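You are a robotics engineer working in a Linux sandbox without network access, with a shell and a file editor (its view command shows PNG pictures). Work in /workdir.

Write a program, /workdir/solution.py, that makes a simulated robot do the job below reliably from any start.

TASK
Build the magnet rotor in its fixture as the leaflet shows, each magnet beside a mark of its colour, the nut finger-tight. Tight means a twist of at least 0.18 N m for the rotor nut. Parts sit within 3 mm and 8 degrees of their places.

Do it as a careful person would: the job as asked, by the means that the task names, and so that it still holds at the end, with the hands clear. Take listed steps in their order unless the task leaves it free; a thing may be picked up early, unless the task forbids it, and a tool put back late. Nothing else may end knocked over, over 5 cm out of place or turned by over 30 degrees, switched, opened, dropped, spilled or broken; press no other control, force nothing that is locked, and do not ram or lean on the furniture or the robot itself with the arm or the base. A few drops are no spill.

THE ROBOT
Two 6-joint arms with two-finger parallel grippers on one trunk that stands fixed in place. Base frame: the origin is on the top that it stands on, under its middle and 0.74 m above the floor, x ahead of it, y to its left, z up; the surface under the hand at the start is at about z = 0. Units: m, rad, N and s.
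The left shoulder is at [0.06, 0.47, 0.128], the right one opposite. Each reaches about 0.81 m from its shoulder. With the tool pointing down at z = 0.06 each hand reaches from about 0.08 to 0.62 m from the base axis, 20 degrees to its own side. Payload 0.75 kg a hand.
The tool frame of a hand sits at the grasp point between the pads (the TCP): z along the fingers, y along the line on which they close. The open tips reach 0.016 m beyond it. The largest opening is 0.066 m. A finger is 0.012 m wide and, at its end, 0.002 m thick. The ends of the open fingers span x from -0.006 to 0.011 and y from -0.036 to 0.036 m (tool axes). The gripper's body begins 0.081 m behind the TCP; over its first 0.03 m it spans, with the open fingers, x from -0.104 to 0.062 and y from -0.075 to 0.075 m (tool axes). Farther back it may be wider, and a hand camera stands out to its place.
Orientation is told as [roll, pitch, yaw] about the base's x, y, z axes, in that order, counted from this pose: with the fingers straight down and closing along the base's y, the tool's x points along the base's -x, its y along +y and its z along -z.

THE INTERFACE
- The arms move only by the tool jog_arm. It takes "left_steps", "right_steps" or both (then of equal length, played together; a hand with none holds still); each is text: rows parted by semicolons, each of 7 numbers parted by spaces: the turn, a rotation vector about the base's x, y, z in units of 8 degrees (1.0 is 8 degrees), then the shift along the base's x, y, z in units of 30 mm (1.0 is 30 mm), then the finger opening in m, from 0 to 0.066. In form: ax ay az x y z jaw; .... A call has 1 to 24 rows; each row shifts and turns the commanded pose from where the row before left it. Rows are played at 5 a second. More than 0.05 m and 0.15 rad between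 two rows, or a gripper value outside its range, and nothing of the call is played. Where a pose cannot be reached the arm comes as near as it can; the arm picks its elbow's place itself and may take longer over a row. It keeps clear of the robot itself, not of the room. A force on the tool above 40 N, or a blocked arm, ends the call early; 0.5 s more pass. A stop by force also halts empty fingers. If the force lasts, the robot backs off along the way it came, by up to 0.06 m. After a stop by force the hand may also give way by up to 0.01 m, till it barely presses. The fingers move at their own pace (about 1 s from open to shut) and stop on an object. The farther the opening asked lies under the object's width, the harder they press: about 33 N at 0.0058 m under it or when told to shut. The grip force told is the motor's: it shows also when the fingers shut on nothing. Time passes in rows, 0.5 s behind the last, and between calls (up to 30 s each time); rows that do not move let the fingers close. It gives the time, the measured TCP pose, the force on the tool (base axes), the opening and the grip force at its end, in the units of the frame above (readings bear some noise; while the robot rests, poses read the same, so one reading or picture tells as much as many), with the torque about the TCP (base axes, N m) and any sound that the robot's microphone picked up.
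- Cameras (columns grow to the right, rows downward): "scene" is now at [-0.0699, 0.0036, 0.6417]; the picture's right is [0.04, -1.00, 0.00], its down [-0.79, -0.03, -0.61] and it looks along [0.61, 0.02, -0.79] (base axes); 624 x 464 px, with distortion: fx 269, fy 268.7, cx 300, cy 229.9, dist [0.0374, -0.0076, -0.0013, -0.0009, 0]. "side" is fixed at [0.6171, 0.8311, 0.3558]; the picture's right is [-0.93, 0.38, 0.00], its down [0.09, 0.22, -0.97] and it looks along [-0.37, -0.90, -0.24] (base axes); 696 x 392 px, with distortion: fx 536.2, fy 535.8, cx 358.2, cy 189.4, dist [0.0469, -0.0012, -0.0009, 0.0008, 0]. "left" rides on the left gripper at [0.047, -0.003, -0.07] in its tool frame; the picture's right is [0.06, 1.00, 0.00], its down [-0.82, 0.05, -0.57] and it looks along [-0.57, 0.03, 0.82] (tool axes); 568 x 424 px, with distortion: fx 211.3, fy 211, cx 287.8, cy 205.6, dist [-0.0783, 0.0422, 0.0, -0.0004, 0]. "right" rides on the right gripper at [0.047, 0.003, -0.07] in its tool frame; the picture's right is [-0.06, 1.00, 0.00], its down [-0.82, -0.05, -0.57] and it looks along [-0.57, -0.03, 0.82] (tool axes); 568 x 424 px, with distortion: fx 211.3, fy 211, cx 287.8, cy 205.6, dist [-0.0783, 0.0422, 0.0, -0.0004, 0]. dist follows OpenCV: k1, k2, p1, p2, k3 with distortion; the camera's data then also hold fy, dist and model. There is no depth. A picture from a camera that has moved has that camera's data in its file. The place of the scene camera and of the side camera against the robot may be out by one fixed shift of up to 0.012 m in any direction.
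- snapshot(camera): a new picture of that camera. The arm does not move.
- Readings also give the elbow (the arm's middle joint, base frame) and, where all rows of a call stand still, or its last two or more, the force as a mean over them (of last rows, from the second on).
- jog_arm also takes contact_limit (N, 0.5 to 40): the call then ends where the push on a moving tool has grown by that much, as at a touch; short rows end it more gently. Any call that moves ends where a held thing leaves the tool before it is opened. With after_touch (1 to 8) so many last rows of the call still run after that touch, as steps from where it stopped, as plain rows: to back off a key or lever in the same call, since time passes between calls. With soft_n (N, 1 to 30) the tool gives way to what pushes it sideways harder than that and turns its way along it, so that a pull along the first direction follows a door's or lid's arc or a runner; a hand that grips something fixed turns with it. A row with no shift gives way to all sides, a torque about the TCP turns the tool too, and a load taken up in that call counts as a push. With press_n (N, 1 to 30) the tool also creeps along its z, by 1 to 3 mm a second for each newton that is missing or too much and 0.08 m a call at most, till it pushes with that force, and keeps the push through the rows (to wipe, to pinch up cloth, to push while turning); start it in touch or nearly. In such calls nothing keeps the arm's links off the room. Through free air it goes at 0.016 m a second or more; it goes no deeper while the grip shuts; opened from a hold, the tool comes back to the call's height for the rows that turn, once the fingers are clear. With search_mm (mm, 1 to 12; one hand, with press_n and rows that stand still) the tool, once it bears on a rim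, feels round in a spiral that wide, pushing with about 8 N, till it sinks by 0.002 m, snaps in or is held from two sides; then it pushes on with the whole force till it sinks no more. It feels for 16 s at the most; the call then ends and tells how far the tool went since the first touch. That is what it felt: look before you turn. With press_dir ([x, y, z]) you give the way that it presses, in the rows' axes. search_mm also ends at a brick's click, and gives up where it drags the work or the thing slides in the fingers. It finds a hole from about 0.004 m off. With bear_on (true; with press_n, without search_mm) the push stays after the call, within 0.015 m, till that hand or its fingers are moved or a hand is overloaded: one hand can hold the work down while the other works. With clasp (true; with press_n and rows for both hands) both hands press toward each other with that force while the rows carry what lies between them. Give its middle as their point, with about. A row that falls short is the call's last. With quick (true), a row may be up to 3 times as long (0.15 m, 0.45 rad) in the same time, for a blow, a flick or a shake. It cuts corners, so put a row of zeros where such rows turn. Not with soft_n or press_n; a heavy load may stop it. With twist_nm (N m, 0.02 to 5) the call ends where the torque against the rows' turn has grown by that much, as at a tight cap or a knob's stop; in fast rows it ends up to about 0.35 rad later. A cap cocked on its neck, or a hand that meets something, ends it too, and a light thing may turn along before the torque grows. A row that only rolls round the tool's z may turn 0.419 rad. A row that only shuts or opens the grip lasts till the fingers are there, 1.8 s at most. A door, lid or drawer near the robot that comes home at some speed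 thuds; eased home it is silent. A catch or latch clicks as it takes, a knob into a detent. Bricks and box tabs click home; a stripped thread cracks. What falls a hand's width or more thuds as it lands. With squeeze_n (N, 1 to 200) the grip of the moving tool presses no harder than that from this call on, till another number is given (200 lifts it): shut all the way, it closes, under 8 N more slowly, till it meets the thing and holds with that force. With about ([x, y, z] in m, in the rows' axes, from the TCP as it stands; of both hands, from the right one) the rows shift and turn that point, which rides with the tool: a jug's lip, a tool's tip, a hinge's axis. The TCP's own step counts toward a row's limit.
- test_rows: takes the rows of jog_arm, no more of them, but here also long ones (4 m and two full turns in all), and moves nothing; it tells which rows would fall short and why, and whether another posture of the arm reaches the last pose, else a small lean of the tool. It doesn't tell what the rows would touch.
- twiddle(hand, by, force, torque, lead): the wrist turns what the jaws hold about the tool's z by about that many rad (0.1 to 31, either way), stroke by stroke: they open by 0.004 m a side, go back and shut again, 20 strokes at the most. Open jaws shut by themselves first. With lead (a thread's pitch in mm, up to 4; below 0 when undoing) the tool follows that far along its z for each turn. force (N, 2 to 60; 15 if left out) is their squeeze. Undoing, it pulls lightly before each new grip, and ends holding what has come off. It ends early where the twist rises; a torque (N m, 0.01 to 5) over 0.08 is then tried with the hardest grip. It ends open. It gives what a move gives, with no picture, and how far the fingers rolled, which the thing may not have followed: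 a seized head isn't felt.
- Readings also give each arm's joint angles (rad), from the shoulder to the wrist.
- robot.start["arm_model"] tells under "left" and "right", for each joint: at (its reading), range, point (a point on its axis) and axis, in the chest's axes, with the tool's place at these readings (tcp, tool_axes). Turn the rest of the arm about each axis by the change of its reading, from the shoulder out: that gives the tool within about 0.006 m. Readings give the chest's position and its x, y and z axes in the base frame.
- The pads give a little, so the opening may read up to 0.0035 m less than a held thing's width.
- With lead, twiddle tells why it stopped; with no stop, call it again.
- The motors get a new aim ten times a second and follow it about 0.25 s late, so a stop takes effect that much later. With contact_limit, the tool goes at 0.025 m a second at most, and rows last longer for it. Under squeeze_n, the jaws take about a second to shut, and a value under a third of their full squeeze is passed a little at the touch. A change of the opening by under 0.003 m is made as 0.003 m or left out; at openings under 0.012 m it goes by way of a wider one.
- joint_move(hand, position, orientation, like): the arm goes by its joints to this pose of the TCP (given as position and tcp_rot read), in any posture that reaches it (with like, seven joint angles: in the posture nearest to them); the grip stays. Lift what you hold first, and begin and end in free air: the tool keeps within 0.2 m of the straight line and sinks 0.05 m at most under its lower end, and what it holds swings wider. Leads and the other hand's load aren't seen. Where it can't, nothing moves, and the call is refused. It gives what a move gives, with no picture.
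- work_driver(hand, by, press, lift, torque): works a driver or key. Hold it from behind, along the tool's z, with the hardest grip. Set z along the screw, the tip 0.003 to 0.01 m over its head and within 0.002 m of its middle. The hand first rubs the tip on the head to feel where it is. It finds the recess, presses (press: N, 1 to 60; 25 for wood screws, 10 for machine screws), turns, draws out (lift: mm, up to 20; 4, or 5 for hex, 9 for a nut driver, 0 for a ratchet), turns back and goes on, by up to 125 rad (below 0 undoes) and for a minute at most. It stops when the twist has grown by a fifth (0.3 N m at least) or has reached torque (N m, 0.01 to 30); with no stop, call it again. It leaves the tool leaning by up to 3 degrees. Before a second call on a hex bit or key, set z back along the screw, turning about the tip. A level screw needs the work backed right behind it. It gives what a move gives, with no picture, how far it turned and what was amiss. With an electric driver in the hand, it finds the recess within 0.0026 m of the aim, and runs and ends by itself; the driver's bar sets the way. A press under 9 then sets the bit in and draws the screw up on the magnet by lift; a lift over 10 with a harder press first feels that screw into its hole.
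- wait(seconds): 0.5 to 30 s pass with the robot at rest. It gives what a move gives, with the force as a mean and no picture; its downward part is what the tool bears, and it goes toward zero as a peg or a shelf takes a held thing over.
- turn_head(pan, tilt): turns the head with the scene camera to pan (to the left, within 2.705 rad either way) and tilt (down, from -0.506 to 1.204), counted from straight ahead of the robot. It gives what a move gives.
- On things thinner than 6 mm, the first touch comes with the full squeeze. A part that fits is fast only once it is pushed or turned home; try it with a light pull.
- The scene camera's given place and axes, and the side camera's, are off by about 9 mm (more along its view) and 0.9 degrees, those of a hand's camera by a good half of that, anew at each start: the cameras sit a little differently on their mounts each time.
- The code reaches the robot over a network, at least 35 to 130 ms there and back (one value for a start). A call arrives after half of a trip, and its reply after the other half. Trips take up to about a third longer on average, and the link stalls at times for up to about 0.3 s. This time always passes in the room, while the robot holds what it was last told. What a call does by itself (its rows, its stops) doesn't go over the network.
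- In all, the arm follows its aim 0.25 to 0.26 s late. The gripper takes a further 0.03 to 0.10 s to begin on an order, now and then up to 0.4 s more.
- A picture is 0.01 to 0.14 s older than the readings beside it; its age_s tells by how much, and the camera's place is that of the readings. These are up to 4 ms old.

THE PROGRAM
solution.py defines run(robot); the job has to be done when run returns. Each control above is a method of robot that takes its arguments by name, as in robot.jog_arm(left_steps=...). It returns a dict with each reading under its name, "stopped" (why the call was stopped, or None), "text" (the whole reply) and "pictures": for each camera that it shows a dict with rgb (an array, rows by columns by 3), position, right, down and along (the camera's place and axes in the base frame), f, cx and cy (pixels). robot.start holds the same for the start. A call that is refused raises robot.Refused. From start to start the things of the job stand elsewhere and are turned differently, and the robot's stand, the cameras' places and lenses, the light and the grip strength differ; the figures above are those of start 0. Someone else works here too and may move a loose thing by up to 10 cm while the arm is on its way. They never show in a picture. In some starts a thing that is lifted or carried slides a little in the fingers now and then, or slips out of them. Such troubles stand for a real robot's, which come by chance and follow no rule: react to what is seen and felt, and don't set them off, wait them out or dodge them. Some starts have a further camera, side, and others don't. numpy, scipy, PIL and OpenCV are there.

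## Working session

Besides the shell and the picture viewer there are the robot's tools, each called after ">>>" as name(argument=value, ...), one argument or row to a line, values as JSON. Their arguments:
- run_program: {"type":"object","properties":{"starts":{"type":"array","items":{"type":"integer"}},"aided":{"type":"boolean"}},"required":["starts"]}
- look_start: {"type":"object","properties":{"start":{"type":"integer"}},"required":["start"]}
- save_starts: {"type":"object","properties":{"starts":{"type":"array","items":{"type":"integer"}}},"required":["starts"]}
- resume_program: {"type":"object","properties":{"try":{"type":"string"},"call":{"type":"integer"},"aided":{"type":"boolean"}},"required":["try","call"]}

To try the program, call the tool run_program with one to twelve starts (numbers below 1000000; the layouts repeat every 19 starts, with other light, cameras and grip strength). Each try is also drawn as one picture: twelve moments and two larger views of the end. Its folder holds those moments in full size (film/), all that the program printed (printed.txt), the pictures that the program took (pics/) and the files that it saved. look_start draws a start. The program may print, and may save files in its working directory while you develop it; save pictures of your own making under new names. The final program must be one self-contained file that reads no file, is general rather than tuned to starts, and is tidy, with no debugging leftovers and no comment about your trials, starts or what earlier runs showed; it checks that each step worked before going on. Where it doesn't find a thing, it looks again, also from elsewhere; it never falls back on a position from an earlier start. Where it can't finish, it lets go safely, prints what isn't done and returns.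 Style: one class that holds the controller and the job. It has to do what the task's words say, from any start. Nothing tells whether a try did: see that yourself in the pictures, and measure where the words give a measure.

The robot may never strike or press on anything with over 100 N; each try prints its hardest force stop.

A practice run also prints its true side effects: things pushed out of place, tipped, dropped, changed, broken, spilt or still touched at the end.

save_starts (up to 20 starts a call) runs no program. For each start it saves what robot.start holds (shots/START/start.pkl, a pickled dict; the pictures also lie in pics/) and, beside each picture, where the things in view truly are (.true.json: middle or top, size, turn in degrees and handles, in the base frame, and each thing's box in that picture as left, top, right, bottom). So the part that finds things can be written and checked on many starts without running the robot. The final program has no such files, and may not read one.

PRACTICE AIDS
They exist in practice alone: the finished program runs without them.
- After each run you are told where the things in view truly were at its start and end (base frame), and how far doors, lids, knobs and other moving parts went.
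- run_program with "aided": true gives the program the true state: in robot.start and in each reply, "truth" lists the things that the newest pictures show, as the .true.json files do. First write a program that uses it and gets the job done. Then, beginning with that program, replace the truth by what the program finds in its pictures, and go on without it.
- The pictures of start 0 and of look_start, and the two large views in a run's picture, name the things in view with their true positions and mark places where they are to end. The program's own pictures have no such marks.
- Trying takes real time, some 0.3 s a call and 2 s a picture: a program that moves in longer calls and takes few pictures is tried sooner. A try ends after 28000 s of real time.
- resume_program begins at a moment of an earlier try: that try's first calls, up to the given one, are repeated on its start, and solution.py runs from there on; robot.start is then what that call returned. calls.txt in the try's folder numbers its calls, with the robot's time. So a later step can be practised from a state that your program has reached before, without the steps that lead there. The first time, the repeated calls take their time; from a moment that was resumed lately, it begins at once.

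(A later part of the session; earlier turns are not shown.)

```bash
cd /workdir && sed -n 521,1020p solution.py
```

```text
    inside = cv2.fillConvexPoly(np.zeros(view.image.shape[:2], np.uint8), hull, 1, shift=4)
    return np.sign(tint(view.image[inside > 0], colour) - 0.15).sum()


def shows_marks(view, core):
    """Whether the face that is taken for the core's top bears the coloured marks."""
    rgb = sample(view.image, project(view, apply(core, arc(0.0147, CORE_HEIGHT, 60, ANY)[None, :, :3])))
    return np.mean(np.maximum(tint(rgb, "red"), tint(rgb, "blue")) > 0.15) > 0.15


def slid_part(view, tool, held, name):
    """Where a round part has slid and swivelled to between the fingers, and the quality of that fit."""
    item, flat = PARTS[name], name in ("ring", "nut")
    edges = {"ring": partial(ring_edges, step=ANY), "shaft": held_shaft_edges}.get(name, item.edges)
    pinch = pose(apply(held, (item.tips + 0.005) * Z) * [1, 0, 1]) @ turn(np.arctan2(held[0, 2], held[2, 2]) * Y)
    inside = pose(-(item.tips + 0.005) * Z) @ turn(heading((inverse(pinch) @ held)[:3, 0]) * Z)
    doubt = [0.004, 0.0001, 0.004, 0.002 if flat else 0.005, 0.05, 0.05 if name == "core" else 0.002]

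    def model(eye):
        return moved(inside, edges(apply(inverse(inside), eye)))

    def rated(guess, reaches):
        seen, quality = fit(view, model, guess, doubt, reaches)
        askew, beside = (inverse(tool) @ seen)[1, 2:]
        return seen @ inside, quality * (abs(beside) < 0.0025 and abs(askew) < 3 * DEG)

    best = rated(tool @ pinch, (5, 3, 2, 1.5))
    lead = best[1] + 0.05
    drops = [0.0] if flat else np.arange(0, 0.033, 0.004)
    slips = product(drops, np.radians([0, 3, -3, 7, -7, 11, -11, 15, -15, 20, -20, 26, -26]))
    for drop, tilt in sorted(slips, key=lambda slip: slip[0] + 0.1 * abs(slip[1])) * int(best[1] < 0.78):
        guess = tool @ pose((0.01 + drop) * Z) @ turn(tilt * Y) @ pose(-0.01 * Z) @ pinch
        seen, quality = rated(slide(view, model, guess, 25), (8, 5, 3, 2, 1.5))
        merit = quality - 0.2 * norm(seen[:3, 2] - (tool @ held)[:3, 2])
        if merit > lead:
            best, lead = (seen, quality), merit
        if lead > 0.85:
            break
    return best


def fit_on_shaft(view, rotor, name):
    """The pose of a round part at whatever height it sits on the rotor's axis, or None where it does not show."""
    item, keyed = PARTS[name], name in ("shaft", "core")
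    if name != "shaft":
        view = hide(view, apply(rotor, drum(0.006, 0.126, 0.13)))
    doubt = [0.0005, 0.0005, 0.002] + ([0.025, 0.025, 0.04] if keyed else [0.01] * 3)
    seen, quality = max((fit(view, item.edges, rotor @ pose(height * Z), doubt, (6,) * keyed + (3, 2, 1.5))
                         for height in item.seat + np.arange(0, item.mouth + 0.002, 0.002)), key=lambda result: result[1])

    def face(*radii):
        points = np.array([arc(radius, item.height, 36, ANY)[:, :3] for radius in radii])
        return sample(view.image, project(view, apply(seen, points)))

    if name == "nut":
        red, _, blue = np.log(face(0.01)[0].T + 10)
        steel = np.percentile(red - blue, 75) < 0.19
        return seen @ turn(hexagon_turn(view, seen) * Z) if quality > 0.36 and steel else None
    if name == "ring" and np.mean(tint(face(0.014, 0.018, 0.022), "blue") > 0.22) > 0.03:
        return None
    return seen if quality > (0.6 if name == "core" else 0.45) else None


def tray_edges(eye):
    return plate_edges(eye, 0.0475, 0.066, 0.005)


def rotor_edges(eye, built, spared=()):
    """The fixture and the round outlines of the parts that are built in, as far as these or others do not hide them."""
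    edges = fixture_edges(eye)
    if "shaft" in built:
        edges = np.vstack([edges, moved(pose(PLATE_TOP * Z), pilot_edges(eye))])
    if "ring" in built:
        edges = np.vstack([edges, rim_edges(eye, 0.028, PARTS["ring"].seat + RING_HEIGHT)])
    elif "core" in built:
        edges = np.vstack([edges, arc(0.029, PARTS["core"].seat + CORE_HEIGHT, 48, ANY)])
    for name in {*built, *spared} - set(COLOURS):
        for solid in PARTS[name].solids:
            for height in PARTS[name].seat + np.linspace(solid[0, 2], solid[-1, 2], 5):
                share = (height - edges[:, 2:3]) / (eye[2] - edges[:, 2:3])
                crossing = norm(edges[:, :2] + share * (eye[:2] - edges[:, :2]))
                edges = edges[(share[:, 0] < 0.03) | (crossing > norm(solid[0, :2]) + 0.001) | (edges[:, 2] > 0.104)]
    return edges


def finger_edges(opening):
    """Outline of the finger ends, in the tool's frame, as the hand's camera sees it."""
    sides = []
    for side in (1, -1):
        corners = MM * np.array([[12.8, 10.4, -5], [8.75, 1.5, 15.6], [8.75, -0.2, 15.6],
                                 [-1.3, -0.2, 15.7], [-14.4, 3.5, -20]])
        corners = (corners + opening / 2 * Y) * [1, side, 1]
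        for first, count in ((0, 14), (2, 8), (3, 14)):
            sides.append(line(*corners[first:first + 2][::side], count, TO_BRIGHT))
    return np.vstack(sides)


def finger_solids(opening):
    """Corner points of the two fingers, in the tool's frame."""
    layers = [(-1.3, 8.8, 0, 2, 15.7), (-8, 12.5, 1.7, 10.4, -5), (-22, 18, 5, 22, -50)]
    corners = MM * np.array([(x, y, z) for *xs, inner, outer, z in layers for x in xs for y in (inner, outer)])
    return [(corners + opening / 2 * Y) * [1, side, 1] for side in (1, -1)]


def drum(radius, low, high):
    return np.vstack([arc(radius, height, 16, ANY)[:, :3] for height in (low, high)])


def slab(x0, x1, half, height):
    xs, ys = np.linspace(x0, x1, 2 + int((x1 - x0) / 0.015)), np.linspace(-half, half, 2 + int(half / 0.0075))
    return np.array([(x, y, height) for x in xs for y in ys])


def block_points(x, y, half_x, half_y, rounding, top):
    return np.vstack([drum(rounding, 0.0, top) + (x + i * half_x, y + j * half_y, 0) for i, j in product((-1, 1), (-1, 1))])


def hand_points(opening):
    """Points on the outside of a hand, in the tool's frame."""
    fingers = [(15.7, -2, 9, 2), (5, -7, 11, 6), (-5, -12, 13, 11), (-28, -17, 17, 17), (-50, -22, 22, 22)]
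    body = [(-62, -30, 30, 80), (-62, 30, 68, 28), (-78, -110, -30, 34), (-111, -110, 68, 45), (-170, -55, 55, 50)]
    return np.vstack([slab(x0 * MM, x1 * MM, opening / 2 + out * MM, z * MM) for z, x0, x1, out in fingers]
                     + [slab(x0 * MM, x1 * MM, half * MM, z * MM) for z, x0, x1, half in body])


def part(edges, solids, grips, turns, **sizes):
    """grips: the hand's yaws on it. turns: its yaws that fit the rotor. tips: where the finger ends hold it.
    seat: height of its foot in the rotor. mouth, enough, stop: how far over the seat it starts to fit, may be
    let go, and is let go at the latest. aim: how closely it must meet the mouth. doubts: how well a picture tells
    its height and tilt."""
    return SimpleNamespace(edges=edges, solids=solids, height=max(solid[:, 2].max() for solid in solids),
                           radius=max(norm(solid[:, :2]).max() for solid in solids),
                           grips=np.array(grips) * DEG, turns=np.array(turns) * DEG, **sizes)


COLOURS = ("red", "blue")
ALL_ROUND = range(-160, 181, 20)
PARTS = {
    "shaft": part(shaft_edges, [drum(0.028, 0.041, 0.048), drum(0.011, 0, SHAFT_TOP)],
                  ALL_ROUND, [0], width=0.016, tips=0.070,
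                  seat=0.010, mouth=0.028, enough=0.006, stop=-0.002, aim=0.0006, doubts=(0.003, 0.3 * DEG)),
    "core": part(core_edges, [drum(0.029, 0, CORE_HEIGHT)], ALL_ROUND, [0], width=0.058, tips=0.020,
                 seat=0.058, mouth=0.072, enough=0.006, stop=-0.002, aim=0.0015, doubts=(0.0005, 0.2 * DEG)),
    "ring": part(ring_edges, [drum(0.028, 0, RING_HEIGHT)], ALL_ROUND, ALL_ROUND, width=0.056, tips=0.002,
                 seat=0.098, mouth=0.032, enough=0.008, stop=-0.002, aim=0.0015, doubts=(0.003, 1.5 * DEG)),
    "nut": part(nut_edges, [drum(0.014, 0, NUT_HEIGHT)], range(-165, 181, 15), ALL_ROUND, width=0.024, tips=0.002,
                seat=0.107, mouth=0.023, enough=0.015, stop=0.008, aim=0.001, doubts=(0.005, 4 * DEG)),
    **{colour: part(partial(magnet_edges, colour=colour),
                    [np.array(list(product((-0.5, 0.5), (-0.5, 0.5), (0, 1)))) * MAGNET], [0, 180], [0, 180],
                    width=0.005, tips=0.031, seat=0.058, mouth=0.040, enough=0.0285, stop=0.024,
                    aim=0.0006, doubts=(0.01, 4 * DEG)) for colour in COLOURS},
}
HOME = 0.0052  # how far over its seat a picture may put a part that is home
TIGHT = 0.28  # N m as read, which includes the wrist's own friction
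KEY_PLAY = 5 * DEG  # to either side, as the wrist reads it
STEPS = ([("shaft", None), ("core", None)] + [(slot_colour(slot), slot) for slot in (1, 3, 5, 0, 2, 4)]
         + [("ring", None), ("nut", None)])


def toppled(tilt, roll, height, middle):
    """How a part may lie: with its top toward +x, and a point of its axis at some height over the origin."""
    return pose(height * Z) @ turn(tilt * DEG * Y) @ turn(roll * DEG * Z) @ pose(-middle * Z)


def fall(edges, rests, pinch, lean, others=(), rolls=(0,)):
    """A part that can fall over: its outline, the ways it comes to rest, and the grips on it then.

    A grip is a place on its axis, the hand's yaw and lean, and a roll about the axis. The first leans toward the
    foot, so that the opposite lean stands the part up. The others only serve to move it."""
    grips = [(pinch, 0, lean), (pinch, 0, 0), (pinch, 180, 0), *others]
    return SimpleNamespace(edges=edges, rests=rests, lean=lean * DEG,
                           grips=[(along, *np.radians([*angles, roll])) for (along, *angles), roll in product(grips, rolls)])


FALLS = {
    "shaft": fall(fallen_shaft_edges, [toppled(107, 0, 0.028, 0.044)], 0.078, 45, [(0.022, 180, 30)], (0, 25, -25)),
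    "core": fall(partial(drum_edges, radius=0.029, low=0.0, high=CORE_HEIGHT), [toppled(90, 0, 0.029, 0.02)], 0.021, 50),
    **{colour: fall(PARTS[colour].edges, [np.eye(4), toppled(90, 90, 0.0025, 0.02), toppled(90, 0, 0.009, 0.02)],
                    0.033, 45, [(0.02, 90, 0)]) for colour in COLOURS},
}


def find_fallen(view, name, place):
    """The pose of a part that lies near a place, or None where it stands or does not show."""
    angles = np.radians(range(0, 360, 10) if name == "shaft" else range(0, 180, 15))
    fits = [locate(view, FALLS[name].edges, pose(place) @ turn(angle * Z) @ rest, 45)
            for rest, angle in product(FALLS[name].rests, angles)]
    if name in COLOURS:
        fits = [(seen, coloured_area(view, seen, name)) for seen, quality in fits if quality > 0.6]
    seen, quality = max(fits, key=lambda result: result[1], default=(None, 0.0))
    return seen if quality > (0.48 if name == "shaft" else 0.6) and seen[2, 2] < 0.7 else None


def refind_fallen(view, name, guess):
    """A lying part's pose and its quality. A magnet shows its slope and its distance poorly, and is taken to lie
    level, on the table or on a plate."""
    seen, quality = locate(view, FALLS[name].edges, guess, 25)
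    if name in COLOURS:
        middle, up = pose(apply(seen, MAGNET * Z / 2)), max(*seen[:3, :2].T, *-seen[:3, :2].T, key=Z.dot)
        level = middle @ swing(up, Z) @ inverse(middle) @ seen
        seen = fit(view, FALLS[name].edges, level, [0.005] * 3 + [0.006] * 3, (3, 2, 1.5))[0]
        ray, floor = (middle - view.pose)[:3, 3], lowest(name, seen)
        seen = pose(ray * (np.clip(floor, -0.004, PLATE_TOP) - floor) / ray[2]) @ seen
    return seen, quality


def lowest(name, where):
    return apply(where, np.vstack(PARTS[name].solids))[:, 2].min()


def end_for_end(name, where):
    return where @ pose(PARTS[name].height * Z) @ turn(np.pi * X)


def fallen_grip(name, where, along, yaw, lean, roll):
    """The pose in the hand of a lying part that is pinched somewhere along its axis, the fingers just off the table."""
    tool = tool_pose(apply(where, along * Z), heading(-where[:3, 2]) + yaw, lean) @ pose([-0.004, 0, -0.01])
    lift = max(lowest(name, where) + 0.0005 - apply(tool, hand_points(0.0))[:, 2].min(), 0.0)
    return inverse(pose(lift * Z) @ tool) @ where @ turn(roll * Z)


def can_stand(held):
    """Whether the hand comes from the top of the part that it holds, so that it can set that down upright."""
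    return held[2, 2] < -0.3


def resting(name, held):
    """How a held part is set down: upright if it can be, else lying, with the hand leaning as that needs."""
    if can_stand(held):
        return np.eye(4)
    ways = {lean: tool_pose((0, 0, 0), 0.0, lean) @ held for lean in np.radians(range(-60, 61))}
    lying = ways[min(ways, key=lambda lean: abs(ways[lean][2, 2] - FALLS[name].rests[-1][2, 2]) + 0.1 * abs(lean))]
    return pose(-np.r_[apply(lying, PARTS[name].height / 2 * Z)[:2], lowest(name, lying)]) @ lying


def grip_width(name, held):
    return MAGNET[np.abs(held[1, :3]).argmax()] if name in COLOURS else PARTS[name].width


def tray_pockets(colour):
    return [np.array([0.026 if colour == "blue" else -0.026, y, TRAY_TOP]) for y in (0.044, 0.0, -0.044)]


def in_slot(slot):
    """A magnet's pose in the core."""
    return np.eye(4) if slot is None else turn(slot * np.pi / 3 * Z) @ pose(SLOT_RADIUS * X) @ turn(np.pi / 2 * Z)


def approach_opening(width):
    return min(width + 0.018, OPEN)


def release_opening(width):
    """Beside a magnet in the core there is little room for the fingers."""
    return min(width + (0.006 if width < 0.01 else 0.018), OPEN)


def grip_pose(item, yaw, lean):
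    """The tool's pose on a part, with the middle of the finger ends near the part's axis."""
    return tool_pose((item.tips + 0.005 * abs(np.sin(lean))) * Z, yaw, lean) @ pose([-0.002, 0, -TIPS])


# ---------------------------------------------------------------- coarse search over the whole table

CELL = 0.002
PLAIN_SIGHT, GLIMPSE = 0.33, 0.2  # scores of likeness
CELLS = np.stack(np.meshgrid(np.arange(-0.2, 0.76, CELL), np.arange(-0.56, 0.56, CELL), [0.0], indexing="ij"), -1)[:, :, 0]


def plan(view, height):
    """The picture laid out on a level plane, as maps from 0 to 1 of what each cell looks like."""
    pixels = project(view, CELLS + height * Z)
    seen = in_sight(view, pixels) & (apply(inverse(view.pose), CELLS + height * Z)[..., 2] > 0.05)
    red, green, blue = np.moveaxis(np.log(sample(view.image, pixels) + 12), -1, 0)
    table = seen & (green - red > 0.12) & (green > blue - 0.05)
    if table.sum() < 500:
        table = seen | ~seen
    warm, light = red - green - np.median((red - green)[table]), green - np.median(green[table])
    yellow = (red + green) / 2 - blue - np.median(((red + green) / 2 - blue)[table])
    maps = dict(thing=(warm - 0.05) / 0.13, light=light / 2 + 0.5, yellow=(yellow - 0.05) / 0.25,
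                glare=(red - 5.35) / 0.15, red=(red - green - 0.25) / 0.25, blue=(blue - green - 0.15) / 0.2)
    return SimpleNamespace(**{name: (np.clip(cells, 0, 1) * seen).astype(np.float32) for name, cells in maps.items()})


def band(cells, inner, outer):
    """For each cell, the mean of a map between two distances from it."""
    steps = np.arange(-int(outer / CELL), int(outer / CELL) + 1) * CELL
    distance = np.hypot(steps[:, None], steps)
    kernel = ((distance >= inner) & (distance <= outer)).astype(np.float32)
    return cv2.filter2D(cells, -1, kernel / kernel.sum())


def patch(cells, half_x, half_y, x=0.0, y=0.0):
    """For each cell, the mean of a map over an oblong at some offset from it."""
    means = cv2.blur(cells, (2 * round(half_y / CELL) + 1, 2 * round(half_x / CELL) + 1))
    return np.roll(means, (-round(x / CELL), -round(y / CELL)), (0, 1))


def likeness(view, name):
    """For each cell, how much the picture looks as if the named thing stood there."""
    if name == "fixture":
        top = plan(view, PLATE_TOP)
        ends = np.minimum(*(patch(top.thing * (1 - top.light), 0.025, 0.008, 0, side * 0.048) for side in (1, -1)))
        label = patch(top.yellow * top.thing, 0.003, 0.024, -0.038) - patch(top.yellow, 0.003, 0.024, -0.026)
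        return np.minimum(2 * ends, 1) * (label + 0.3) * (1.1 - band(top.thing, 0.08, 0.09))
    if name == "tray":
        top = plan(view, 0.036)
        return np.minimum(patch(top.red, 0.01, 0.05, -0.026), patch(top.blue, 0.01, 0.05, 0.026)) * 4
    if name in COLOURS:
        return band(getattr(plan(view, 0.025), name), 0, 0.006)
    if name == "stand":
        foot, top = plan(view, 0.005), plan(view, STAND_TOP)
        hole = band(top.light, 0.011, 0.016) - band(top.light, 0, 0.005)
        return (patch(foot.thing * np.minimum(2.2 * foot.light, 1), 0.028, 0.028) - band(foot.thing, 0.05, 0.06)
                - band(foot.yellow, 0, 0.028) + 2 * np.minimum(hole, 0.3))
    if name == "nut":
        top = plan(view, NUT_HEIGHT)
        hole = band(top.light, 0.008, 0.011) - band(top.light, 0, 0.004)
        return (band(top.thing, 0.007, 0.012) - 1.5 * band(top.thing, 0.017, 0.023) - band(top.yellow, 0, 0.012)
                + 2 * np.minimum(hole, 0.3) - 0.2)
    top = plan(view, {"shaft": COLLAR_TOP, "core": CORE_HEIGHT, "ring": RING_HEIGHT}[name])
    body, brass = np.maximum(top.thing, top.blue), top.thing * np.maximum(top.yellow, top.glare)
    disc = band(body, 0.012, 0.027) - band(body, 0.032, 0.038)
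    if name == "core":
        slots = band(top.light, 0.025, 0.028) + band(top.light, 0.011, 0.016) - 2 * band(top.light, 0.019, 0.023)
        hole = band(top.light, 0.011, 0.016) - band(top.light, 0, 0.005)
        return disc - band(brass, 0.018, 0.024) + np.minimum(2 * slots, 0.2) + np.minimum(2 * hole, 0.2) - 0.2
    disc = (disc + band(brass, 0.013, 0.026) - band(brass, 0.031, 0.036)) / 2
    if name == "ring":
        return disc * (0.7 + 0.3 * np.minimum(6 * (band(top.light, 0.012, 0.018) - band(top.light, 0, 0.005)), 1))
    thread = plan(view, 0.105)
    return disc * (0.7 + 0.3 * band(thread.thing * (1 - np.maximum(thread.yellow, thread.glare)), 0, 0.005))


def oddity(view, radius, leaflet):
    """For each cell, how much anything of about some radius, other than the leaflet, stands out from the table."""
    eye, height = view.pose[:3, 3], 0.9 * radius
    behind = eye + (CELLS + height * Z - eye) * eye[2] / (eye[2] - height)
    thing = plan(view, height).thing * (leaflet[cell_of(behind)] > 0.006)
    return (band(thing, 0, 0.43 * radius) + band(thing, 0, 0.86 * radius)) / 2 - 2 * band(thing, 2.1 * radius, 2.5 * radius)


def leaflet_distance(view):
    """For each cell, how far it lies outside the stretch of table that the standing leaflet covers."""
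    top = plan(view, 0.0)
    paper = (cv2.blur(top.thing * (top.light > 0.42) * (CELLS[..., 0] > 0.2), (5, 5)) > 0.5).astype(np.uint8)
    outlines = cv2.findContours(paper, cv2.RETR_EXTERNAL, cv2.CHAIN_APPROX_SIMPLE)[0]
    large = [outline for outline in outlines if cv2.contourArea(outline) * CELL ** 2 > 0.04]
    paper = cv2.drawContours(np.zeros_like(paper), large, -1, 1, cv2.FILLED)
    paper = cv2.morphologyEx(paper, cv2.MORPH_OPEN, cv2.getStructuringElement(cv2.MORPH_ELLIPSE, (35, 35)))
    outside, inside = (np.minimum(cv2.distanceTransform(cells, cv2.DIST_L2, 5), 500) for cells in (1 - paper, paper))
    return (outside - inside) * CELL - 0.008


def cell_of(points):
    index = np.clip(np.round((points - CELLS[0, 0])[..., :2] / CELL), 0, np.array(CELLS.shape[:2]) - 1)
    return tuple(np.moveaxis(index.astype(int), -1, 0))


def peaks(scores, count, least):
    """The best places on a map of scores, each with its score."""
    scores, places = scores.copy(), []
    while len(places) < count and scores.max() > least:
        places.append((CELLS[np.unravel_index(scores.argmax(), scores.shape)], scores.max()))
        scores[norm(CELLS - places[-1][0]) < 0.03] = 0
    return places
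# ---------------------------------------------------------------- arm kinematics

REAL_JOINTS = [0, 1, 3, 4, 5, 6]
LAST_JOINT = np.eye(6)[5]
LEAST_ELBOW, LEAST_AIM = 0.52, 0.42  # the arm is straight at an elbow angle of 0.19
FRICTION = np.array([0.002, 0.012, 0.006, 0.003, 0.004, 0.002])
PLAY = np.array([0.2, 0.3, 0.3, 1.5, 1.5, 1.0]) * DEG
OPEN, HOVER, CARRY = 0.066, 0.165, 0.08
LEANS = (0.0, 0.3, -0.3, 0.55, -0.55)
LEVEL, ON_AXIS, IN_PLACE = [2, 3, 4], [0, 1, 2, 3, 4], [0, 1, 2, 3, 4, 5]  # which of x, y, z and the turns are known


def to_chain(model, chest):
    """An arm's joints. The arms are mirror images: sense times the last joint's angle grows clockwise from above."""
    axes = np.array(model["axis"])[REAL_JOINTS]
    return SimpleNamespace(axes=axes / norm(axes)[:, None], sense=np.sign(axes[0, 2]),
                           points=np.array(model["point"])[REAL_JOINTS] + chest,
                           zero=np.array(model["at"])[REAL_JOINTS], limits=np.array(model["range"])[REAL_JOINTS],
                           tool=pose(np.add(model["tcp"], chest),
                                     Rotation.from_matrix(np.transpose(model["tool_axes"])).as_matrix()))


def forward(chain, joints):
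    """The tool's pose, and how it shifts and turns with each joint."""
    frame, axes, points = np.eye(4), [], []
    for axis, point, angle in zip(chain.axes, chain.points, joints - chain.zero):
        axes.append(frame[:3, :3] @ axis)
        points.append(apply(frame, point))
        frame = frame @ pose(point) @ turn(angle * axis) @ pose(-point)
    frame = frame @ chain.tool
    return frame, np.c_[np.cross(axes, frame[:3, 3] - points), axes].T


def solve(chain, goal, seed=None):
    """Joint angles for a pose of the tool, or None where there are none."""
    if seed is None:
        waist = heading(goal[:3, 3] - chain.points[1])
        seed = [chain.sense * waist, 0.4, 1.3, 0.0, 1.2, chain.sense * wrap(waist - heading(goal[:3, 1]) + np.pi / 2)]
    joints = np.array(seed, float)
    for _ in range(30):
        frame, slopes = forward(chain, joints)
        miss = gap(frame, goal)
        if np.abs(miss).max() < 2e-6:
            return joints
        step = np.linalg.solve(slopes.T @ slopes + 1e-7 * np.eye(6), slopes.T @ miss)
        joints += step * min(1.0, 0.4 / np.abs(step).max())
    return None


def within_reach(chain, joints):
    return (joints is not None and joints[2] > LEAST_ELBOW
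            and (joints > chain.limits[:, 0] + 0.1).all() and (joints < chain.limits[:, 1] - 0.1).all())


def parking(chain):
    return tool_pose([0.24, 0.9 * chain.points[1, 1], 0.25], 0.0)


class Trouble(Exception):
    """A step did not work out."""


# ---------------------------------------------------------------- controller and job

class RotorBuilder:
    """Drives the two arms by sight and builds the rotor with them."""

    def __init__(self, robot):
        self.robot = robot
        self.arms = [self.new_arm(side) for side in ("right", "left")]
        self.note(robot.start)
        for arm in self.arms:
            arm.aim = arm.joints.copy()
            arm.lens = inverse(arm.read) @ to_view(robot.start["pictures"][arm.side]).pose
        self.places, self.yaws, self.wrong, self.leaflet, self.view = {}, {}, [], None, None
        self.pockets = {colour: tray_pockets(colour) for colour in COLOURS}
        self.mounted, self.slots, self.post = [], [], None
        self.mishaps, self.raisings, self.misled, self.tight = 0, 0, False, False

    def new_arm(self, side):
        """A joint rests where its aim, less its sag and the lead that friction takes up, puts it.

        errors: offsets of the six joints, the camera's mounting error, and the fixture's x, y and yaw."""
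        start = self.robot.start
        doubt = np.r_[np.array([1, 1.5, 1.5, 2, 2, 2]) * DEG, [0.0004] * 3, [0.5 * DEG] * 3, 0.02, 0.02, 2 * DEG]
        return SimpleNamespace(side=side, chain=to_chain(start["arm_model"][side], start["chest position"]),
                               jaw=OPEN, load=None, knows_fixture=False, adrift=False, barred=[], sag=np.zeros(6),
                               lead=np.zeros(6), mount=np.eye(4), errors=np.zeros(15), doubt=np.diag(doubt ** 2))

    # ------------------------------------------------------------ moving

    def note(self, reply):
        for arm in self.arms:
            axes = Rotation.from_euler("xyz", reply[arm.side + "_tcp_rot"]).as_matrix() @ DOWN
            arm.joints = np.array(reply[arm.side + "_joint angles"])[REAL_JOINTS]
            arm.width, arm.force = reply[arm.side + "_width"], np.array(reply[arm.side + "_wrist_force"])
            arm.twist = reply[arm.side + "_moment"][2]
            self.note_pose(arm, pose(reply[arm.side + "_position"], axes))
        return reply

    def note_pose(self, arm, read):
        joints = solve(arm.chain, read, arm.joints)
        arm.read, arm.joints = read, arm.joints if joints is None else joints

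    def tool(self, arm):
        """Where the tool truly is, as far as its camera has shown."""
        return forward(arm.chain, arm.joints + arm.errors[:6])[0]

    def play(self, arm, aims, **options):
        """Takes the commanded pose through a list of joint aims."""
        rows, last = [], forward(arm.chain, arm.aim)[0]
        aims = np.array(aims)
        aims[:, 2] = np.maximum(aims[:, 2], LEAST_AIM)
        for aim in aims:
            following = forward(arm.chain, aim)[0]
            step, last = gap(last, following), following
            count = int(max(norm(step[:3]) / 0.046, norm(step[3:]) / 0.145)) + 1
            units = np.r_[step[3:] / (8 * DEG), step[:3] / 0.03] / count
            rows += [" ".join(f"{value:.4f}" for value in (*units, arm.jaw))] * count
        arm.aim = aims[-1]
        for first in range(0, len(rows), 24):
            reply = self.note(self.robot.jog_arm(**{arm.side + "_steps": ";".join(rows[first:first + 24])}, **options))
            why = reply["stopped"]
            if not why and "out of reach" in reply["text"]:
                why = "it came too near the robot's body"
                arm.barred.append(self.tool(arm))
            if why:
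                arm.aim, arm.sag, arm.lead, arm.adrift = arm.joints.copy(), np.zeros(6), np.zeros(6), True
                if "left the tool" in why:
                    arm.load = None
                raise Trouble(f"the {arm.side} arm was stopped: {why}")

    def renew_aim(self, arm):
        """A stop shifts the commanded pose by an unknown amount. This sets it to the aim again."""
```

```bash
cd /workdir && sed -n 1021,1500p solution.py
```

```text
        aim, arm.adrift = forward(arm.chain, arm.aim)[0], False
        angles = Rotation.from_matrix(aim[:3, :3] @ DOWN).as_euler("xyz")
        self.note(self.robot.joint_move(hand=arm.side, position=aim[:3, 3].tolist(), orientation=angles.tolist(),
                                        like=np.insert(arm.aim, 2, 0.0).tolist()))

    def track(self, arm, joints, goal, pace):
        """True joint angles along a straight line to a goal."""
        last, origin, track = solve(arm.chain, goal), forward(arm.chain, joints)[0][:3, 3], [joints]
        if last is None:
            raise Trouble(f"the {arm.side} arm cannot reach {np.round(goal[:3, 3], 3)}")
        count = int(max(norm(goal[:3, 3] - origin) / pace, np.abs(last - joints).max() / 0.13)) + 1
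        for share in np.arange(1, count + 1) / count:
            seed = joints + share * (last - joints)
            frame = pose(origin + share * (goal[:3, 3] - origin), forward(arm.chain, seed)[0][:3, :3])
            solved = solve(arm.chain, frame, seed)
            track.append(seed if solved is None else solved)
        return np.array(track)

    def glide(self, arm, goal, pace=0.03, free=True):
        """Moves along a straight line, leading each joint by its friction. Free moves teach the sag.

        A stretched arm with a load bends slowly, since its friction then reads as a hard push."""
        track, aims = self.track(arm, arm.joints + arm.errors[:6], goal, pace) - arm.errors[:6], []
        for step, joints in zip(np.diff(track, axis=0), track[1:]):
            arm.lead = arm.lead + (np.sign(step) * FRICTION - arm.lead) * np.minimum(np.abs(step) / 0.003, 1)
            count = 1 + int(bool(arm.load) * (step[1] < 0) * max(step[2], 0) / max(0.015, 0.15 * (joints[2] - 0.7)))
            aims += [joints - step * rest / count + arm.sag + arm.lead for rest in reversed(range(count))]
        self.play(arm, aims + aims[-1:] * (1 + (pace > 0.01)))
        travel = norm((track[-1] - track[0])[:3])
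        arm.doubt[:6, :6] += np.eye(6) * (0.006 * norm(track[-1] - track[0])) ** 2
        if free:
            arm.sag = np.clip(arm.sag + (0.9 if travel > 0.1 else 0.6) * (track[-1] - arm.joints), -0.1, 0.1)

    def settle(self, arm, goal, held, within=0.002, pace=0.01):
        """Brings a thing at some pose in the hand to rest near a goal."""
        for _ in range(4):
            miss = gap(self.tool(arm) @ held, goal)
            if norm(miss[:3] * [1, 1, 0.6]) < within and norm(miss[3:]) < 8 * within:
                return
            self.glide(arm, goal @ inverse(held), pace)

    def nudge(self, arm, held, *moves):
        """Takes the aim through small shifts and turns of a thing at some pose in the hand."""
        aim = forward(arm.chain, arm.aim)[0]
        pivot = pose((aim @ held)[:3, 3])
        aims = [solve(arm.chain, pivot @ twist(move) @ inverse(pivot) @ aim, arm.aim) for move in moves]
        if any(joints is None for joints in aims):
            raise Trouble(f"the {arm.side} arm is at the end of its reach")
        self.play(arm, aims + aims[-1:])

    def sink(self, arm, seat, held, end=0.0, step=0.0018, gain=0.5, force=5.0, rolls=()):
        """Comes down over a seat in short steps, correcting the way after each, to the height end or until
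        it presses with some force. There it tries rolls to and fro. Returns how far the thing is from the seat."""
        miss, owed, rolls = gap(self.tool(arm) @ held, seat), 0.0, list(rolls)
        free = max(arm.force[2], 2.0)
        while -miss[2] > end + 0.0005:
            down = min(step if owed < step else 0.0018, 0.0008 - miss[2] - end)
            if owed < 0.002 or (owed < 0.014 and arm.force[2] < free + force):
                self.nudge(arm, held, np.r_[gain * miss[:2], -down, 0, 0, gain * miss[5] * (abs(miss[5]) > 0.008)])
            elif rolls and -miss[2] > end + 0.0045:
                down, roll = 0.0, rolls.pop(0)
                self.nudge(arm, held, *([0, 0, 0, 0, 0, roll * np.sin(phase)] for phase in np.arange(1, 17) * np.pi / 8))
            else:
                break
            before, miss = miss, gap(self.tool(arm) @ held, seat)
            sunk = miss[2] - before[2]
            owed = max(owed + down - sunk, 0.0) * (0.6 if sunk > 0.0008 else 1.0)
        return -miss[:3]

    def ease(self, arm):
        """Takes the downward push off, so that the hand stays where it is when the fingers open."""
        self.nudge(arm, np.eye(4), [0, 0, np.clip((arm.force[2] - 1) / 1100, 0.002, 0.014), 0, 0, 0])

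    def roll(self, arm, angle, **options):
        """Turns the hand clockwise by its last joint alone. Returns whether it got there without a stop."""
        shares = np.linspace(0, 1, int(abs(angle) / 0.14) + 2)[1:]
        try:
            self.play(arm, [arm.aim + share * angle * arm.chain.sense * LAST_JOINT for share in (*shares, 1.0)], **options)
        except Trouble:
            return False
        return True

    def grip(self, arm, opening, **options):
        arm.jaw = opening
        self.play(arm, [arm.aim] * 3, **options)

    # ------------------------------------------------------------ seeing

    def snap(self, arm):
        view = to_view(self.robot.snapshot(camera=arm.side)["pictures"][arm.side])
        self.note_pose(arm, view.pose @ inverse(arm.lens))
        return view

    def calibrate_camera(self, arm):
        """Finds how the hand's camera sits on its mount from where the open fingers show."""
        def model(eye):
            return finger_edges(arm.width)

        for least in (0.9, 0.87, 0.8, 0.65):
            view = self.snap(arm)
            sight = arm.read[:3, 3] - view.pose[:3, 3]
            guesses = [slide(view, model, pose(share * sight) @ arm.read, 50) for share in np.linspace(-0.3, 0.3, 11)]
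            seen, quality = max((fit(view, model, guess, [0.01] * 3 + [0.008] * 3, (5, 3, 2, 1.5)) for guess in guesses),
                                key=lambda result: result[1])
            if quality > least:
                arm.mount = inverse(seen) @ arm.read
                return
            self.roll(arm, -0.6 * arm.chain.sense * np.sign(arm.joints[5]))
        raise Trouble(f"the {arm.side} camera does not show the fingers clearly")

    def camera_pose(self, arm):
        return self.tool(arm) @ twist(arm.errors[6:12]) @ arm.mount @ arm.lens

    def look(self, arm):
        """A picture from the hand, with the camera's true place and the fingers marked as covering."""
        view = self.snap(arm)
        view.pose = self.camera_pose(arm)
        return hide(view, *(apply(self.tool(arm), finger) for finger in finger_solids(arm.width)))

    def learn_errors(self, arm, view, seen, level=0.0, doubts=(0.0005, 0.2 * DEG), known=LEVEL):
        """Corrects the arm's errors by a thing that stands upright at a given level, or is even a landmark.

        A great surprise is put down to play in the joints. Returns the thing's pose after the correction."""
        tool, slopes = forward(arm.chain, arm.joints + arm.errors[:6])
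        slopes = np.c_[slopes, np.kron(np.eye(2), tool[:3, :3]), -np.eye(6)[:, [0, 1, 5]]]
        slopes[:3, :12] += np.cross(slopes[3:, :12].T, seen[:3, 3] - tool[:3, 3]).T
        expected = upright(pose(seen[:3, 3] * [1, 1, 0], seen[:3, :3])) if known == LEVEL else self.fixture_pose(arm)
        miss, slopes = gap(seen, pose(level * Z) @ expected)[known], slopes[known]
        noise = np.diag(np.repeat(doubts, 3)[known] ** 2)
        if miss @ np.linalg.solve(slopes @ arm.doubt @ slopes.T + noise, miss) > 4 * len(known):
            arm.doubt += np.diag(np.r_[PLAY, np.zeros(6), [0.003 * (known != LEVEL)] * 2, 0.0] ** 2)
        gain = arm.doubt @ slopes.T @ np.linalg.inv(slopes @ arm.doubt @ slopes.T + noise)
        arm.errors += gain @ miss
        arm.doubt -= gain @ slopes @ arm.doubt
        before, view.pose = view.pose, self.camera_pose(arm)
        return view.pose @ inverse(before) @ seen

    def fixture_pose(self, arm):
        return pose([*arm.errors[12:14], 0.0]) @ turn(arm.errors[14] * Z)

    def sight(self, arm, model, guess, span, cover=(), level=0.0, least=0.5, **options):
        """The pose of a thing that stands near a guess, or None where it does not show.

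        Where it is known to stand upright at some level, the sighting also corrects the arm's errors."""
        self.view = hide(self.look(arm), *cover)
        seen, quality = locate(self.view, model, guess, span)
        if level is None:
            return seen if quality > least and seen[2, 2] > np.cos(25 * DEG) else None
        if quality < least or seen[2, 2] < np.cos(9 * DEG) or abs(seen[2, 3] - level) > 0.02:
            return None
        return self.learn_errors(arm, self.view, seen, level, **options)

    # ------------------------------------------------------------ knowing the table
    # Places are kept as the scene camera gives them; each arm has its own shift against that.

    def shift(self, arm):
        return self.fixture_pose(arm)[:3, 3] - self.places["fixture"]

    def overviews(self):
        """Pictures of the whole table: from the head at several angles, then from the hands."""
        for arm in self.arms:
            self.park(arm)
        for pan, tilt in ((0.0, 1.1), (0.4, 1.0), (-0.4, 1.0)):
            self.note(self.robot.turn_head(pan=pan, tilt=tilt))
            yield to_view(self.robot.snapshot(camera="scene")["pictures"]["scene"])
        for arm in self.arms:
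            side = np.sign(arm.chain.points[1, 1])
            self.glide(arm, tool_pose([0.18, side * 0.26, 0.26], -side * 0.9))
            view = self.look(arm)
            self.park(arm)
            if "fixture" in self.places:
                view.pose = pose(-self.shift(arm)) @ view.pose
            yield view

    def find_station(self):
        for view in self.overviews():
            self.leaflet = leaflet_distance(view)
            found = [peaks(likeness(view, name) * (self.leaflet > 0), 1, least)
                     for name, least in (("fixture", 0.62), ("tray", 0.25))]
            if all(found):
                self.places["fixture"], self.places["tray"] = (best[0][0] for best in found)
                for arm in self.arms:
                    arm.errors[12:14] = self.places["fixture"][:2]
                return
        raise Trouble("the fixture and the magnet tray are not in sight")

    def prospects(self, view, name, lost, least):
        """The likeliest places of a part on the bench. A lost one may be whatever is not accounted for."""
        if name in COLOURS:
            tray = np.vstack([slab(-0.04, 0.04, 0.052, z) for z in (0.015, 0.05)]) + self.places["tray"]
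            homes = [drum(0.035, 0.05, 0.1) + self.places["fixture"]] + [tray] * bool(self.pockets[name])
            scores = likeness(hide(view, *homes), name)
        else:
            scores = likeness(view, name)
            for other, half in (("fixture", (0.04, 0.05)), ("tray", (0.045, 0.065)), ("stand", (0.02, 0.02))):
                if other in self.places:
                    scores *= (np.abs(CELLS - self.places[other])[..., :2] > half).any(-1)
            if lost:
                view = hide(view, *(block_points(*block) for block in self.blocks([name])))
                odd = oddity(view, PARTS[name].radius, self.leaflet) * (CELLS[..., 0] > -0.1)
                scores = np.max([scores, likeness(view, name), 0.7 * odd], 0)
        around = CELLS - self.places["fixture"]
        scores = scores * (self.leaflet > 0) * (norm(around) < 0.5) * (around[..., 0] < 0.34)
        for (x, y, _), radius in [((0, 0, 0), 0.06)] + [(arm.chain.points[1], 0.11) for arm in self.arms]:
            scores[np.hypot(np.maximum(CELLS[..., 0] - x, 0), CELLS[..., 1] - y) < radius] = 0
        for other, place in self.wrong:
            scores[norm(CELLS - place) < 0.02 * (other == name)] *= 0.6
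        return peaks(scores, 3, least if lost else PLAIN_SIGHT)

    def survey(self, wanted):
        """Finds the loose parts anew, and goes on looking until the wanted one is among them or in the tray."""
        names = [name for name in ("shaft", "core", "ring", "nut") if name not in self.mounted]
        names += [wanted] * (wanted in COLOURS)
        for least, view in ((least, view) for least in (PLAIN_SIGHT, GLIMPSE) for view in self.overviews()):
            sought = names + ["stand"] * ("stand" not in self.places)
            options = [self.prospects(view, name, name == wanted and self.mishaps, least) + [(None, 0.0)] for name in sought]
            apart = (choice for choice in product(*options)
                     if all(a is None or b is None or norm(a - b) > 0.033 for (a, _), (b, _) in combinations(choice, 2)))
            for name, (place, _) in zip(sought, max(apart, key=lambda choice: sum(score for _, score in choice))):
                self.places.pop(name, None)
                if place is not None:
                    self.places[name] = place
            if wanted in self.places or self.pockets.get(wanted):
                return
        self.wrong = []
        if wanted in COLOURS:
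            self.pockets[wanted] = tray_pockets(wanted)
        raise Trouble(f"the {wanted} is not in sight")

    def blocks(self, skip):
        """The things on the table as upright blocks: x, y, half length, half width, rounding and top."""
        shapes = {"fixture": [(0, 0, 0.05, 0.06, 0.001, 0.012), (0, 0, 0, 0, 0.026, BOSS_TOP)],
                  "tray": [(0, 0, 0.048, 0.066, 0.004, 0.007)],
                  "stand": [(0, 0, 0.03, 0.03, 0.005, 0.007), (0, 0, 0, 0, 0.024, STAND_TOP)]}
        shapes.update({name: [(0, 0, 0, 0, item.radius + 0.005, item.height)] for name, item in PARTS.items()})
        for colour in COLOURS:
            shapes["tray"] += [(x, y, 0.005, 0.011, 0.003, TRAY_TOP + POCKET) for x, y, _ in tray_pockets(colour)]
            shapes["tray"] += [(x, y, 0.005, 0.009, 0.003, 0.047) for x, y, _ in self.pockets[colour]]
        shapes["rotor"] = [(0, 0, 0, 0, norm(solid[0, :2]), PARTS[name].seat + solid[:, 2].max())
                           for name in set(self.mounted) - set(skip) for solid in PARTS[name].solids]
        places = {**self.places, "rotor": self.places["fixture"]}
        return np.array([np.r_[places[name], 0, 0, 0] + shape for name in places.keys() - skip for shape in shapes[name]])

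    def clearance(self, arm, points, skip=()):
        body = [(0, 0, 0, 0, 0.045, 0.09), (-0.015, 0, 0, 0, 0.02, 0.7)]
        body += [(*other.chain.points[1, :2], 0, 0, 0.085, 0.2) for other in self.arms]
        blocks = np.vstack([body, self.blocks(skip) + np.r_[self.shift(arm), 0, 0, 0]])
        beside = norm(np.maximum(np.abs(points[:, None, :2] - blocks[:, :2]) - blocks[:, 2:4], 0)) - blocks[:, 4]
        leaning_back = points - self.shift(arm) - points[:, 2:] * X * np.tan(LEAFLET_LEAN)
        return min(np.maximum(beside, points[:, 2:] - blocks[:, 5]).min(),
                   np.maximum(self.leaflet[cell_of(leaning_back)], points[:, 2] - 0.28).min())

    # ------------------------------------------------------------ getting about

    def comfort(self, arm, tools, opening, skip=()):
        """How good some poses of a hand are: None if out of reach, else mostly their clearance."""
        joints = [solve(arm.chain, tool) for tool in tools]
        if not all(within_reach(arm.chain, angles) for angles in joints):
            return None
        if tools[0][2, 2] > -0.8 and min(angles[4] for angles in joints) < 0.35:  # a straight wrist flips over
            return None
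        room = self.clearance(arm, np.vstack([apply(tool, hand_points(opening)) for tool in tools]), skip)
        stretch = max(0.0, 1.0 - min(angles[2] for angles in joints))
        refusals = sum(norm(gap(tools[0], barred) * [1, 1, 0, 0.2, 0.2, 0.2]) < 0.04 for barred in arm.barred)
        return room, min(4 * room - 0.018, room, 0.02) - 0.001 * abs(joints[0][5]) - 0.025 * stretch - 0.1 * refusals

    def room(self, arm, tools, opening, skip=()):
        """The clearance of some poses of a hand, or 0 if they are out of reach."""
        return (self.comfort(arm, tools, opening, skip) or [0.0])[0]

    def travel(self, arm, goal):
        """Goes up to the goal's height at least, over to it by a way that is clear, and down."""
        start = self.tool(arm)
        if start[2, 3] < goal[2, 3] - 0.005:
            self.rise(arm, goal[2, 3])
            start = self.tool(arm)
        points = hand_points(max(arm.jaw, arm.width))
        if arm.load:
            points = np.vstack([points, *(apply(arm.held, solid) for solid in PARTS[arm.load].solids)])
        over = at_height(goal, self.highest(arm, goal, start[2, 3]))
        aside = pose([0.2, 0.5 * arm.chain.points[1, 1], max(start[2, 3], goal[2, 3])])
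        back = (start[:3, 3] - goal[:3, 3]) * [1, 1, 0]
        ways = [[pose(0.08 * back / norm(back)) @ over] * int(norm(back) > 0.12)]
        ways += [[pose(0.06 * bearing(angle * DEG)) @ over] for angle in range(0, 360, 60)]
        ways += [[pose(aside[:3, 3], frame[:3, :3]) for frame in (start, goal)] + way for way in ways]
        ways += [[at_height(frame, self.highest(arm, frame, 0.2)) for frame in (start, over)]]
        best, room = [], -1.0
        for way in ways:
            track = [arm.joints + arm.errors[:6]]
            if all(within_reach(arm.chain, solve(arm.chain, frame)) for frame in way):
                for frame in way + [over]:
                    track += list(self.track(arm, track[-1], frame, 0.012)[1:])
                rooms = [self.clearance(arm, apply(forward(arm.chain, joints)[0], points)) for joints in track]
                enough = min(0.012, rooms[0], rooms[-1]) - 0.002
                if min(rooms) > room:
                    best, room = way, min(rooms)
                if room >= enough:
                    break
        for frame in best:
            self.glide(arm, frame)
        self.glide(arm, over, pace=0.02)
        if over[2, 3] > goal[2, 3] + 0.005:
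            self.glide(arm, goal, pace=0.02)

    def highest(self, arm, frame, height):
        """The greatest height up to a given one at which a pose is within reach."""
        while height > frame[2, 3] and not within_reach(arm.chain, solve(arm.chain, at_height(frame, height))):
            height -= 0.004
        return max(height, frame[2, 3])

    def rise(self, arm, height, pace=0.015, **options):
        tool = self.tool(arm)
        self.glide(arm, at_height(tool, self.highest(arm, tool, height)), pace, **options)

    def park(self, arm):
        goal = parking(arm.chain)
        if norm(gap(self.tool(arm), goal)[:3]) > 0.03:
            if self.leaflet is None or "fixture" not in self.places:
                self.glide(arm, goal)
            else:
                self.travel(arm, at_height(goal, 0.19))
                self.glide(arm, goal)

    def hover(self, arm, tool):
        return at_height(tool, self.highest(arm, tool, HOVER))

    def vantage(self, arm, tool):
        """Where to look from at what lies under a pose of the tool: for a leaning hand farther back, and after each
        mishap a little elsewhere."""
        back = -0.1 * tool[:3, 2] * [1, 1, 0]
        for aside in (0.025 * bearing(2.4 * self.mishaps) * bool(self.mishaps), 0.0):
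            spot = self.hover(arm, pose(back + aside) @ tool)
            if self.room(arm, [spot], OPEN) > 0.008:
                return spot
        return self.hover(arm, tool)

    def take_turn(self, arm):
        """Sends the other arm out of the way. An arm's first turn starts with a far and a near look at the fixture."""
        self.park(self.arms[arm is self.arms[0]])
        if arm.knows_fixture:
            return
        arm.jaw = OPEN
        toward = heading(self.places["fixture"] - arm.chain.points[1])
        for height, yaw, least, span in ((HOVER, 0.5 * toward, 0.015, 70), (0.13, 0.0, 0.0, 15)):
            spots = (tool_pose(self.fixture_pose(arm)[:3, 3] - back * bearing(toward) + height * Z, yaw)
                     for back in np.arange(least, 0.3, 0.01))
            spot = next(spot for spot in spots if within_reach(arm.chain, solve(arm.chain, pose(0.02 * Z) @ spot)))
            if not arm.knows_fixture or self.clearance(arm, apply(spot, hand_points(OPEN))) > 0.01:
                self.travel(arm, spot if arm.knows_fixture else self.vantage(arm, spot))
                self.sight_fixture(arm, span)
                arm.knows_fixture = True

    def load_solids(self, arm):
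        return [apply(self.tool(arm) @ arm.held, solid) for solid in PARTS[arm.load].solids] if arm.load else []

    def sight_fixture(self, arm, span=25, spared=()):
        for span in (span, span + 25):
            seen = self.sight(arm, partial(rotor_edges, built=self.mounted, spared=spared), self.fixture_pose(arm), span,
                              self.load_solids(arm), known=IN_PLACE)
            if seen is not None:
                return seen
        raise Trouble(f"the {arm.side} hand does not see the fixture")

    # ------------------------------------------------------------ planning

    def seat_of(self, arm, name, slot):
        """Where a part belongs, as far as it is known without a new look."""
        return self.fixture_pose(arm) @ pose(PARTS[name].seat * Z) @ in_slot(slot)

    def carry_height(self, name):
        """How high a part's foot is carried."""
        return {"shaft": CARRY, "red": 0.110, "blue": 0.110}.get(name, 0.143)

    def plan_mounting(self, arm, name, held, seat):
        """The best way round for a held part on its seat, as merit and pose, or None."""
        item, options = PARTS[name], []
        for angle in item.turns:
            turned = seat @ turn(angle * Z)
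            tools = [at_height(turned, height) @ inverse(held) for height in (item.seat + item.stop, self.carry_height(name))]
            rating = self.comfort(arm, tools, item.width + 0.004, ("fixture", *PARTS))
            if rating and rating[0] > 0:
                options.append((rating[1], turned))
        return max(options, key=lambda option: option[0], default=None)

    def plan_grips(self, arm, name, where, leans=(0.0,), skip=()):
        """The ways in which an arm can take a part, as merit, room, and the part's pose in the hand."""
        item, options = PARTS[name], []
        for lean, yaw in product(leans, item.grips):
            held = inverse(grip_pose(item, yaw, lean))
            tool = where @ inverse(held)
            rating = self.comfort(arm, [tool, at_height(tool, max(HOVER - 0.02, tool[2, 3]))], approach_opening(item.width),
                                  (name, *skip))
            if rating:
                askew = {"shaft": abs(yaw), "nut": 2 * abs(np.sin(3 * yaw))}.get(name, 0.0)
                options.append((rating[1] - 0.015 * abs(lean) - 0.004 * askew - 0.1 * abs(tool[2, 1]), rating[0], held))
        return sorted(options, key=lambda option: -option[0])

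    def plan_direct(self, arm, name, where, slot, skip=()):
        """The best grip with which an arm can both take a part and mount it, as merit and pose, or None."""
        options, seat = [], self.seat_of(arm, name, slot)
        for merit, room, held in self.plan_grips(arm, name, where, skip=skip):
            key_in_view = name != "shaft" or held[0, 0] < -0.7
            mounting = room > 0.002 and key_in_view and self.plan_mounting(arm, name, held, seat)
            if mounting:
                options.append((merit + mounting[0], held))
            if len(PARTS[name].turns) > 2:
                break
        return max(options, key=lambda option: option[0], default=None)

    def plan_pick(self, name, frame, slot, arms, skip=()):
        """The arm and the grip for a part at some pose, and whether that arm can go on to mount it."""
        wheres = [(arm, pose(self.shift(arm)) @ frame) for arm in arms]
        direct = [(plan, arm) for arm, where in wheres for plan in [self.plan_direct(arm, name, where, slot, skip)] if plan]
        if direct:
            (_, held), arm = max(direct, key=lambda option: option[0][0])
            return arm, held, True
        others = [(option, arm) for arm, where in wheres
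                  for option in self.plan_grips(arm, name, where, LEANS, skip)[:1]]
        if not others:
            self.wrong.append((name, self.places.pop(name, frame[:3, 3])))
            raise Trouble(f"the {name} is out of reach")
        (_, _, held), arm = max(others, key=lambda option: option[0][0])
        return arm, held, False

    def plan_rescue(self, arm, name, ends):
        """How to take a lying part, of which any of some ends may become the top: whether that grip can stand it up,
        the part's pose, and the grip. None if there is no grip."""
        options = []
        for where, grip in product(ends, FALLS[name].grips):
            held = fallen_grip(name, where, *grip)
            tools = [pose(height * Z) @ where @ inverse(held) for height in (0.003, 0.06, 0.11)]
            rating = self.comfort(arm, tools, grip_width(name, held) + 0.012, (name,))
            if rating and rating[0] > (0.004 if can_stand(held) else -0.005) and rating[1] > -0.07:
                options.append((rating[1] + can_stand(held) - 0.02 * norm(grip[2:]), can_stand(held), where, grip))
        return max(options, key=lambda option: option[0])[1:] if options else None

    def plan_spot(self, arm, slot):
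        """A free spot for the held part, if possible one where an arm can take it to mount it, or to stand it up.

        Where there is none, the part goes back to where it was taken from."""
        name, now, rest = arm.load, self.tool(arm) @ arm.held, resting(arm.load, arm.held)
        middle, radius = self.places["fixture"], norm(apply(rest, np.vstack(PARTS[name].solids))[:, :2]).max()
        spots = [np.array([x, y, 0.0]) for x in np.arange(0.06, 0.46, 0.02) for y in np.arange(-0.36, 0.37, 0.02)]
        rooms = [self.clearance(arm, (spot + self.shift(arm))[None] + 0.003 * Z, (name,)) - radius for spot in spots]
        users = (arm, self.nearest_arm()) if can_stand(arm.held) else (arm,)
        strains = [max(abs(norm((spot - user.chain.points[1])[:2]) - 0.37) - 0.12 for user in users) for spot in spots]
        order = np.argsort([-min(room, 0.05) + 0.1 * norm(spot - middle) + 0.5 * max(strain, 0)
                            for spot, room, strain in zip(spots, rooms, strains)])

        def handy(where):
            if not can_stand(arm.held):
                plan = self.plan_rescue(arm, name, [where])
                return plan and plan[0]
            return any(self.plan_direct(other, name, pose(self.shift(other) - self.shift(arm)) @ where, slot)
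                       for other in self.arms)

        usable = []
        for spot in (spots[index] for index in order if rooms[index] > 0.015 and strains[index] < 0.06):
            for yaw in np.radians(sorted(range(-150, 181, 30), key=abs)):
                where = pose(spot + self.shift(arm)) @ turn((heading(now[:3, 0]) + yaw) * Z) @ rest
                tools = [pose(height * Z) @ where @ inverse(arm.held) for height in (0.0, CARRY)]
                rating = self.comfort(arm, tools, approach_opening(grip_width(name, arm.held)), (name,))
                if rating and rating[0] > 0.008 and rating[1] > -0.05:
                    usable.append(where)
                    if handy(where):
                        return where
        return usable[0] if usable else arm.source

    def nearest_arm(self):
        return min(self.arms, key=lambda arm: norm(arm.chain.points[1] - self.places["fixture"]))

    # ------------------------------------------------------------ handling

    def find_key(self, arm, where):
        """Looks at the standing shaft from several sides. Returns its pose and whether its key showed."""
        tools = [tool_pose(where[:3, 3] + 0.095 * Z, yaw) for yaw in np.radians(np.arange(0, 360, 30))]
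        tools = [tool for tool in tools if self.room(arm, [tool], OPEN, ("shaft",)) > 0.008]
        tools.sort(key=lambda tool: solve(arm.chain, tool)[5] * -np.sign(arm.joints[5] + 1e-9))
        self.settle(arm, pose(where[:3, 3] + 0.095 * Z, self.tool(arm)[:3, :3]), np.eye(4), 0.004, 0.02)
        sightings = []
```

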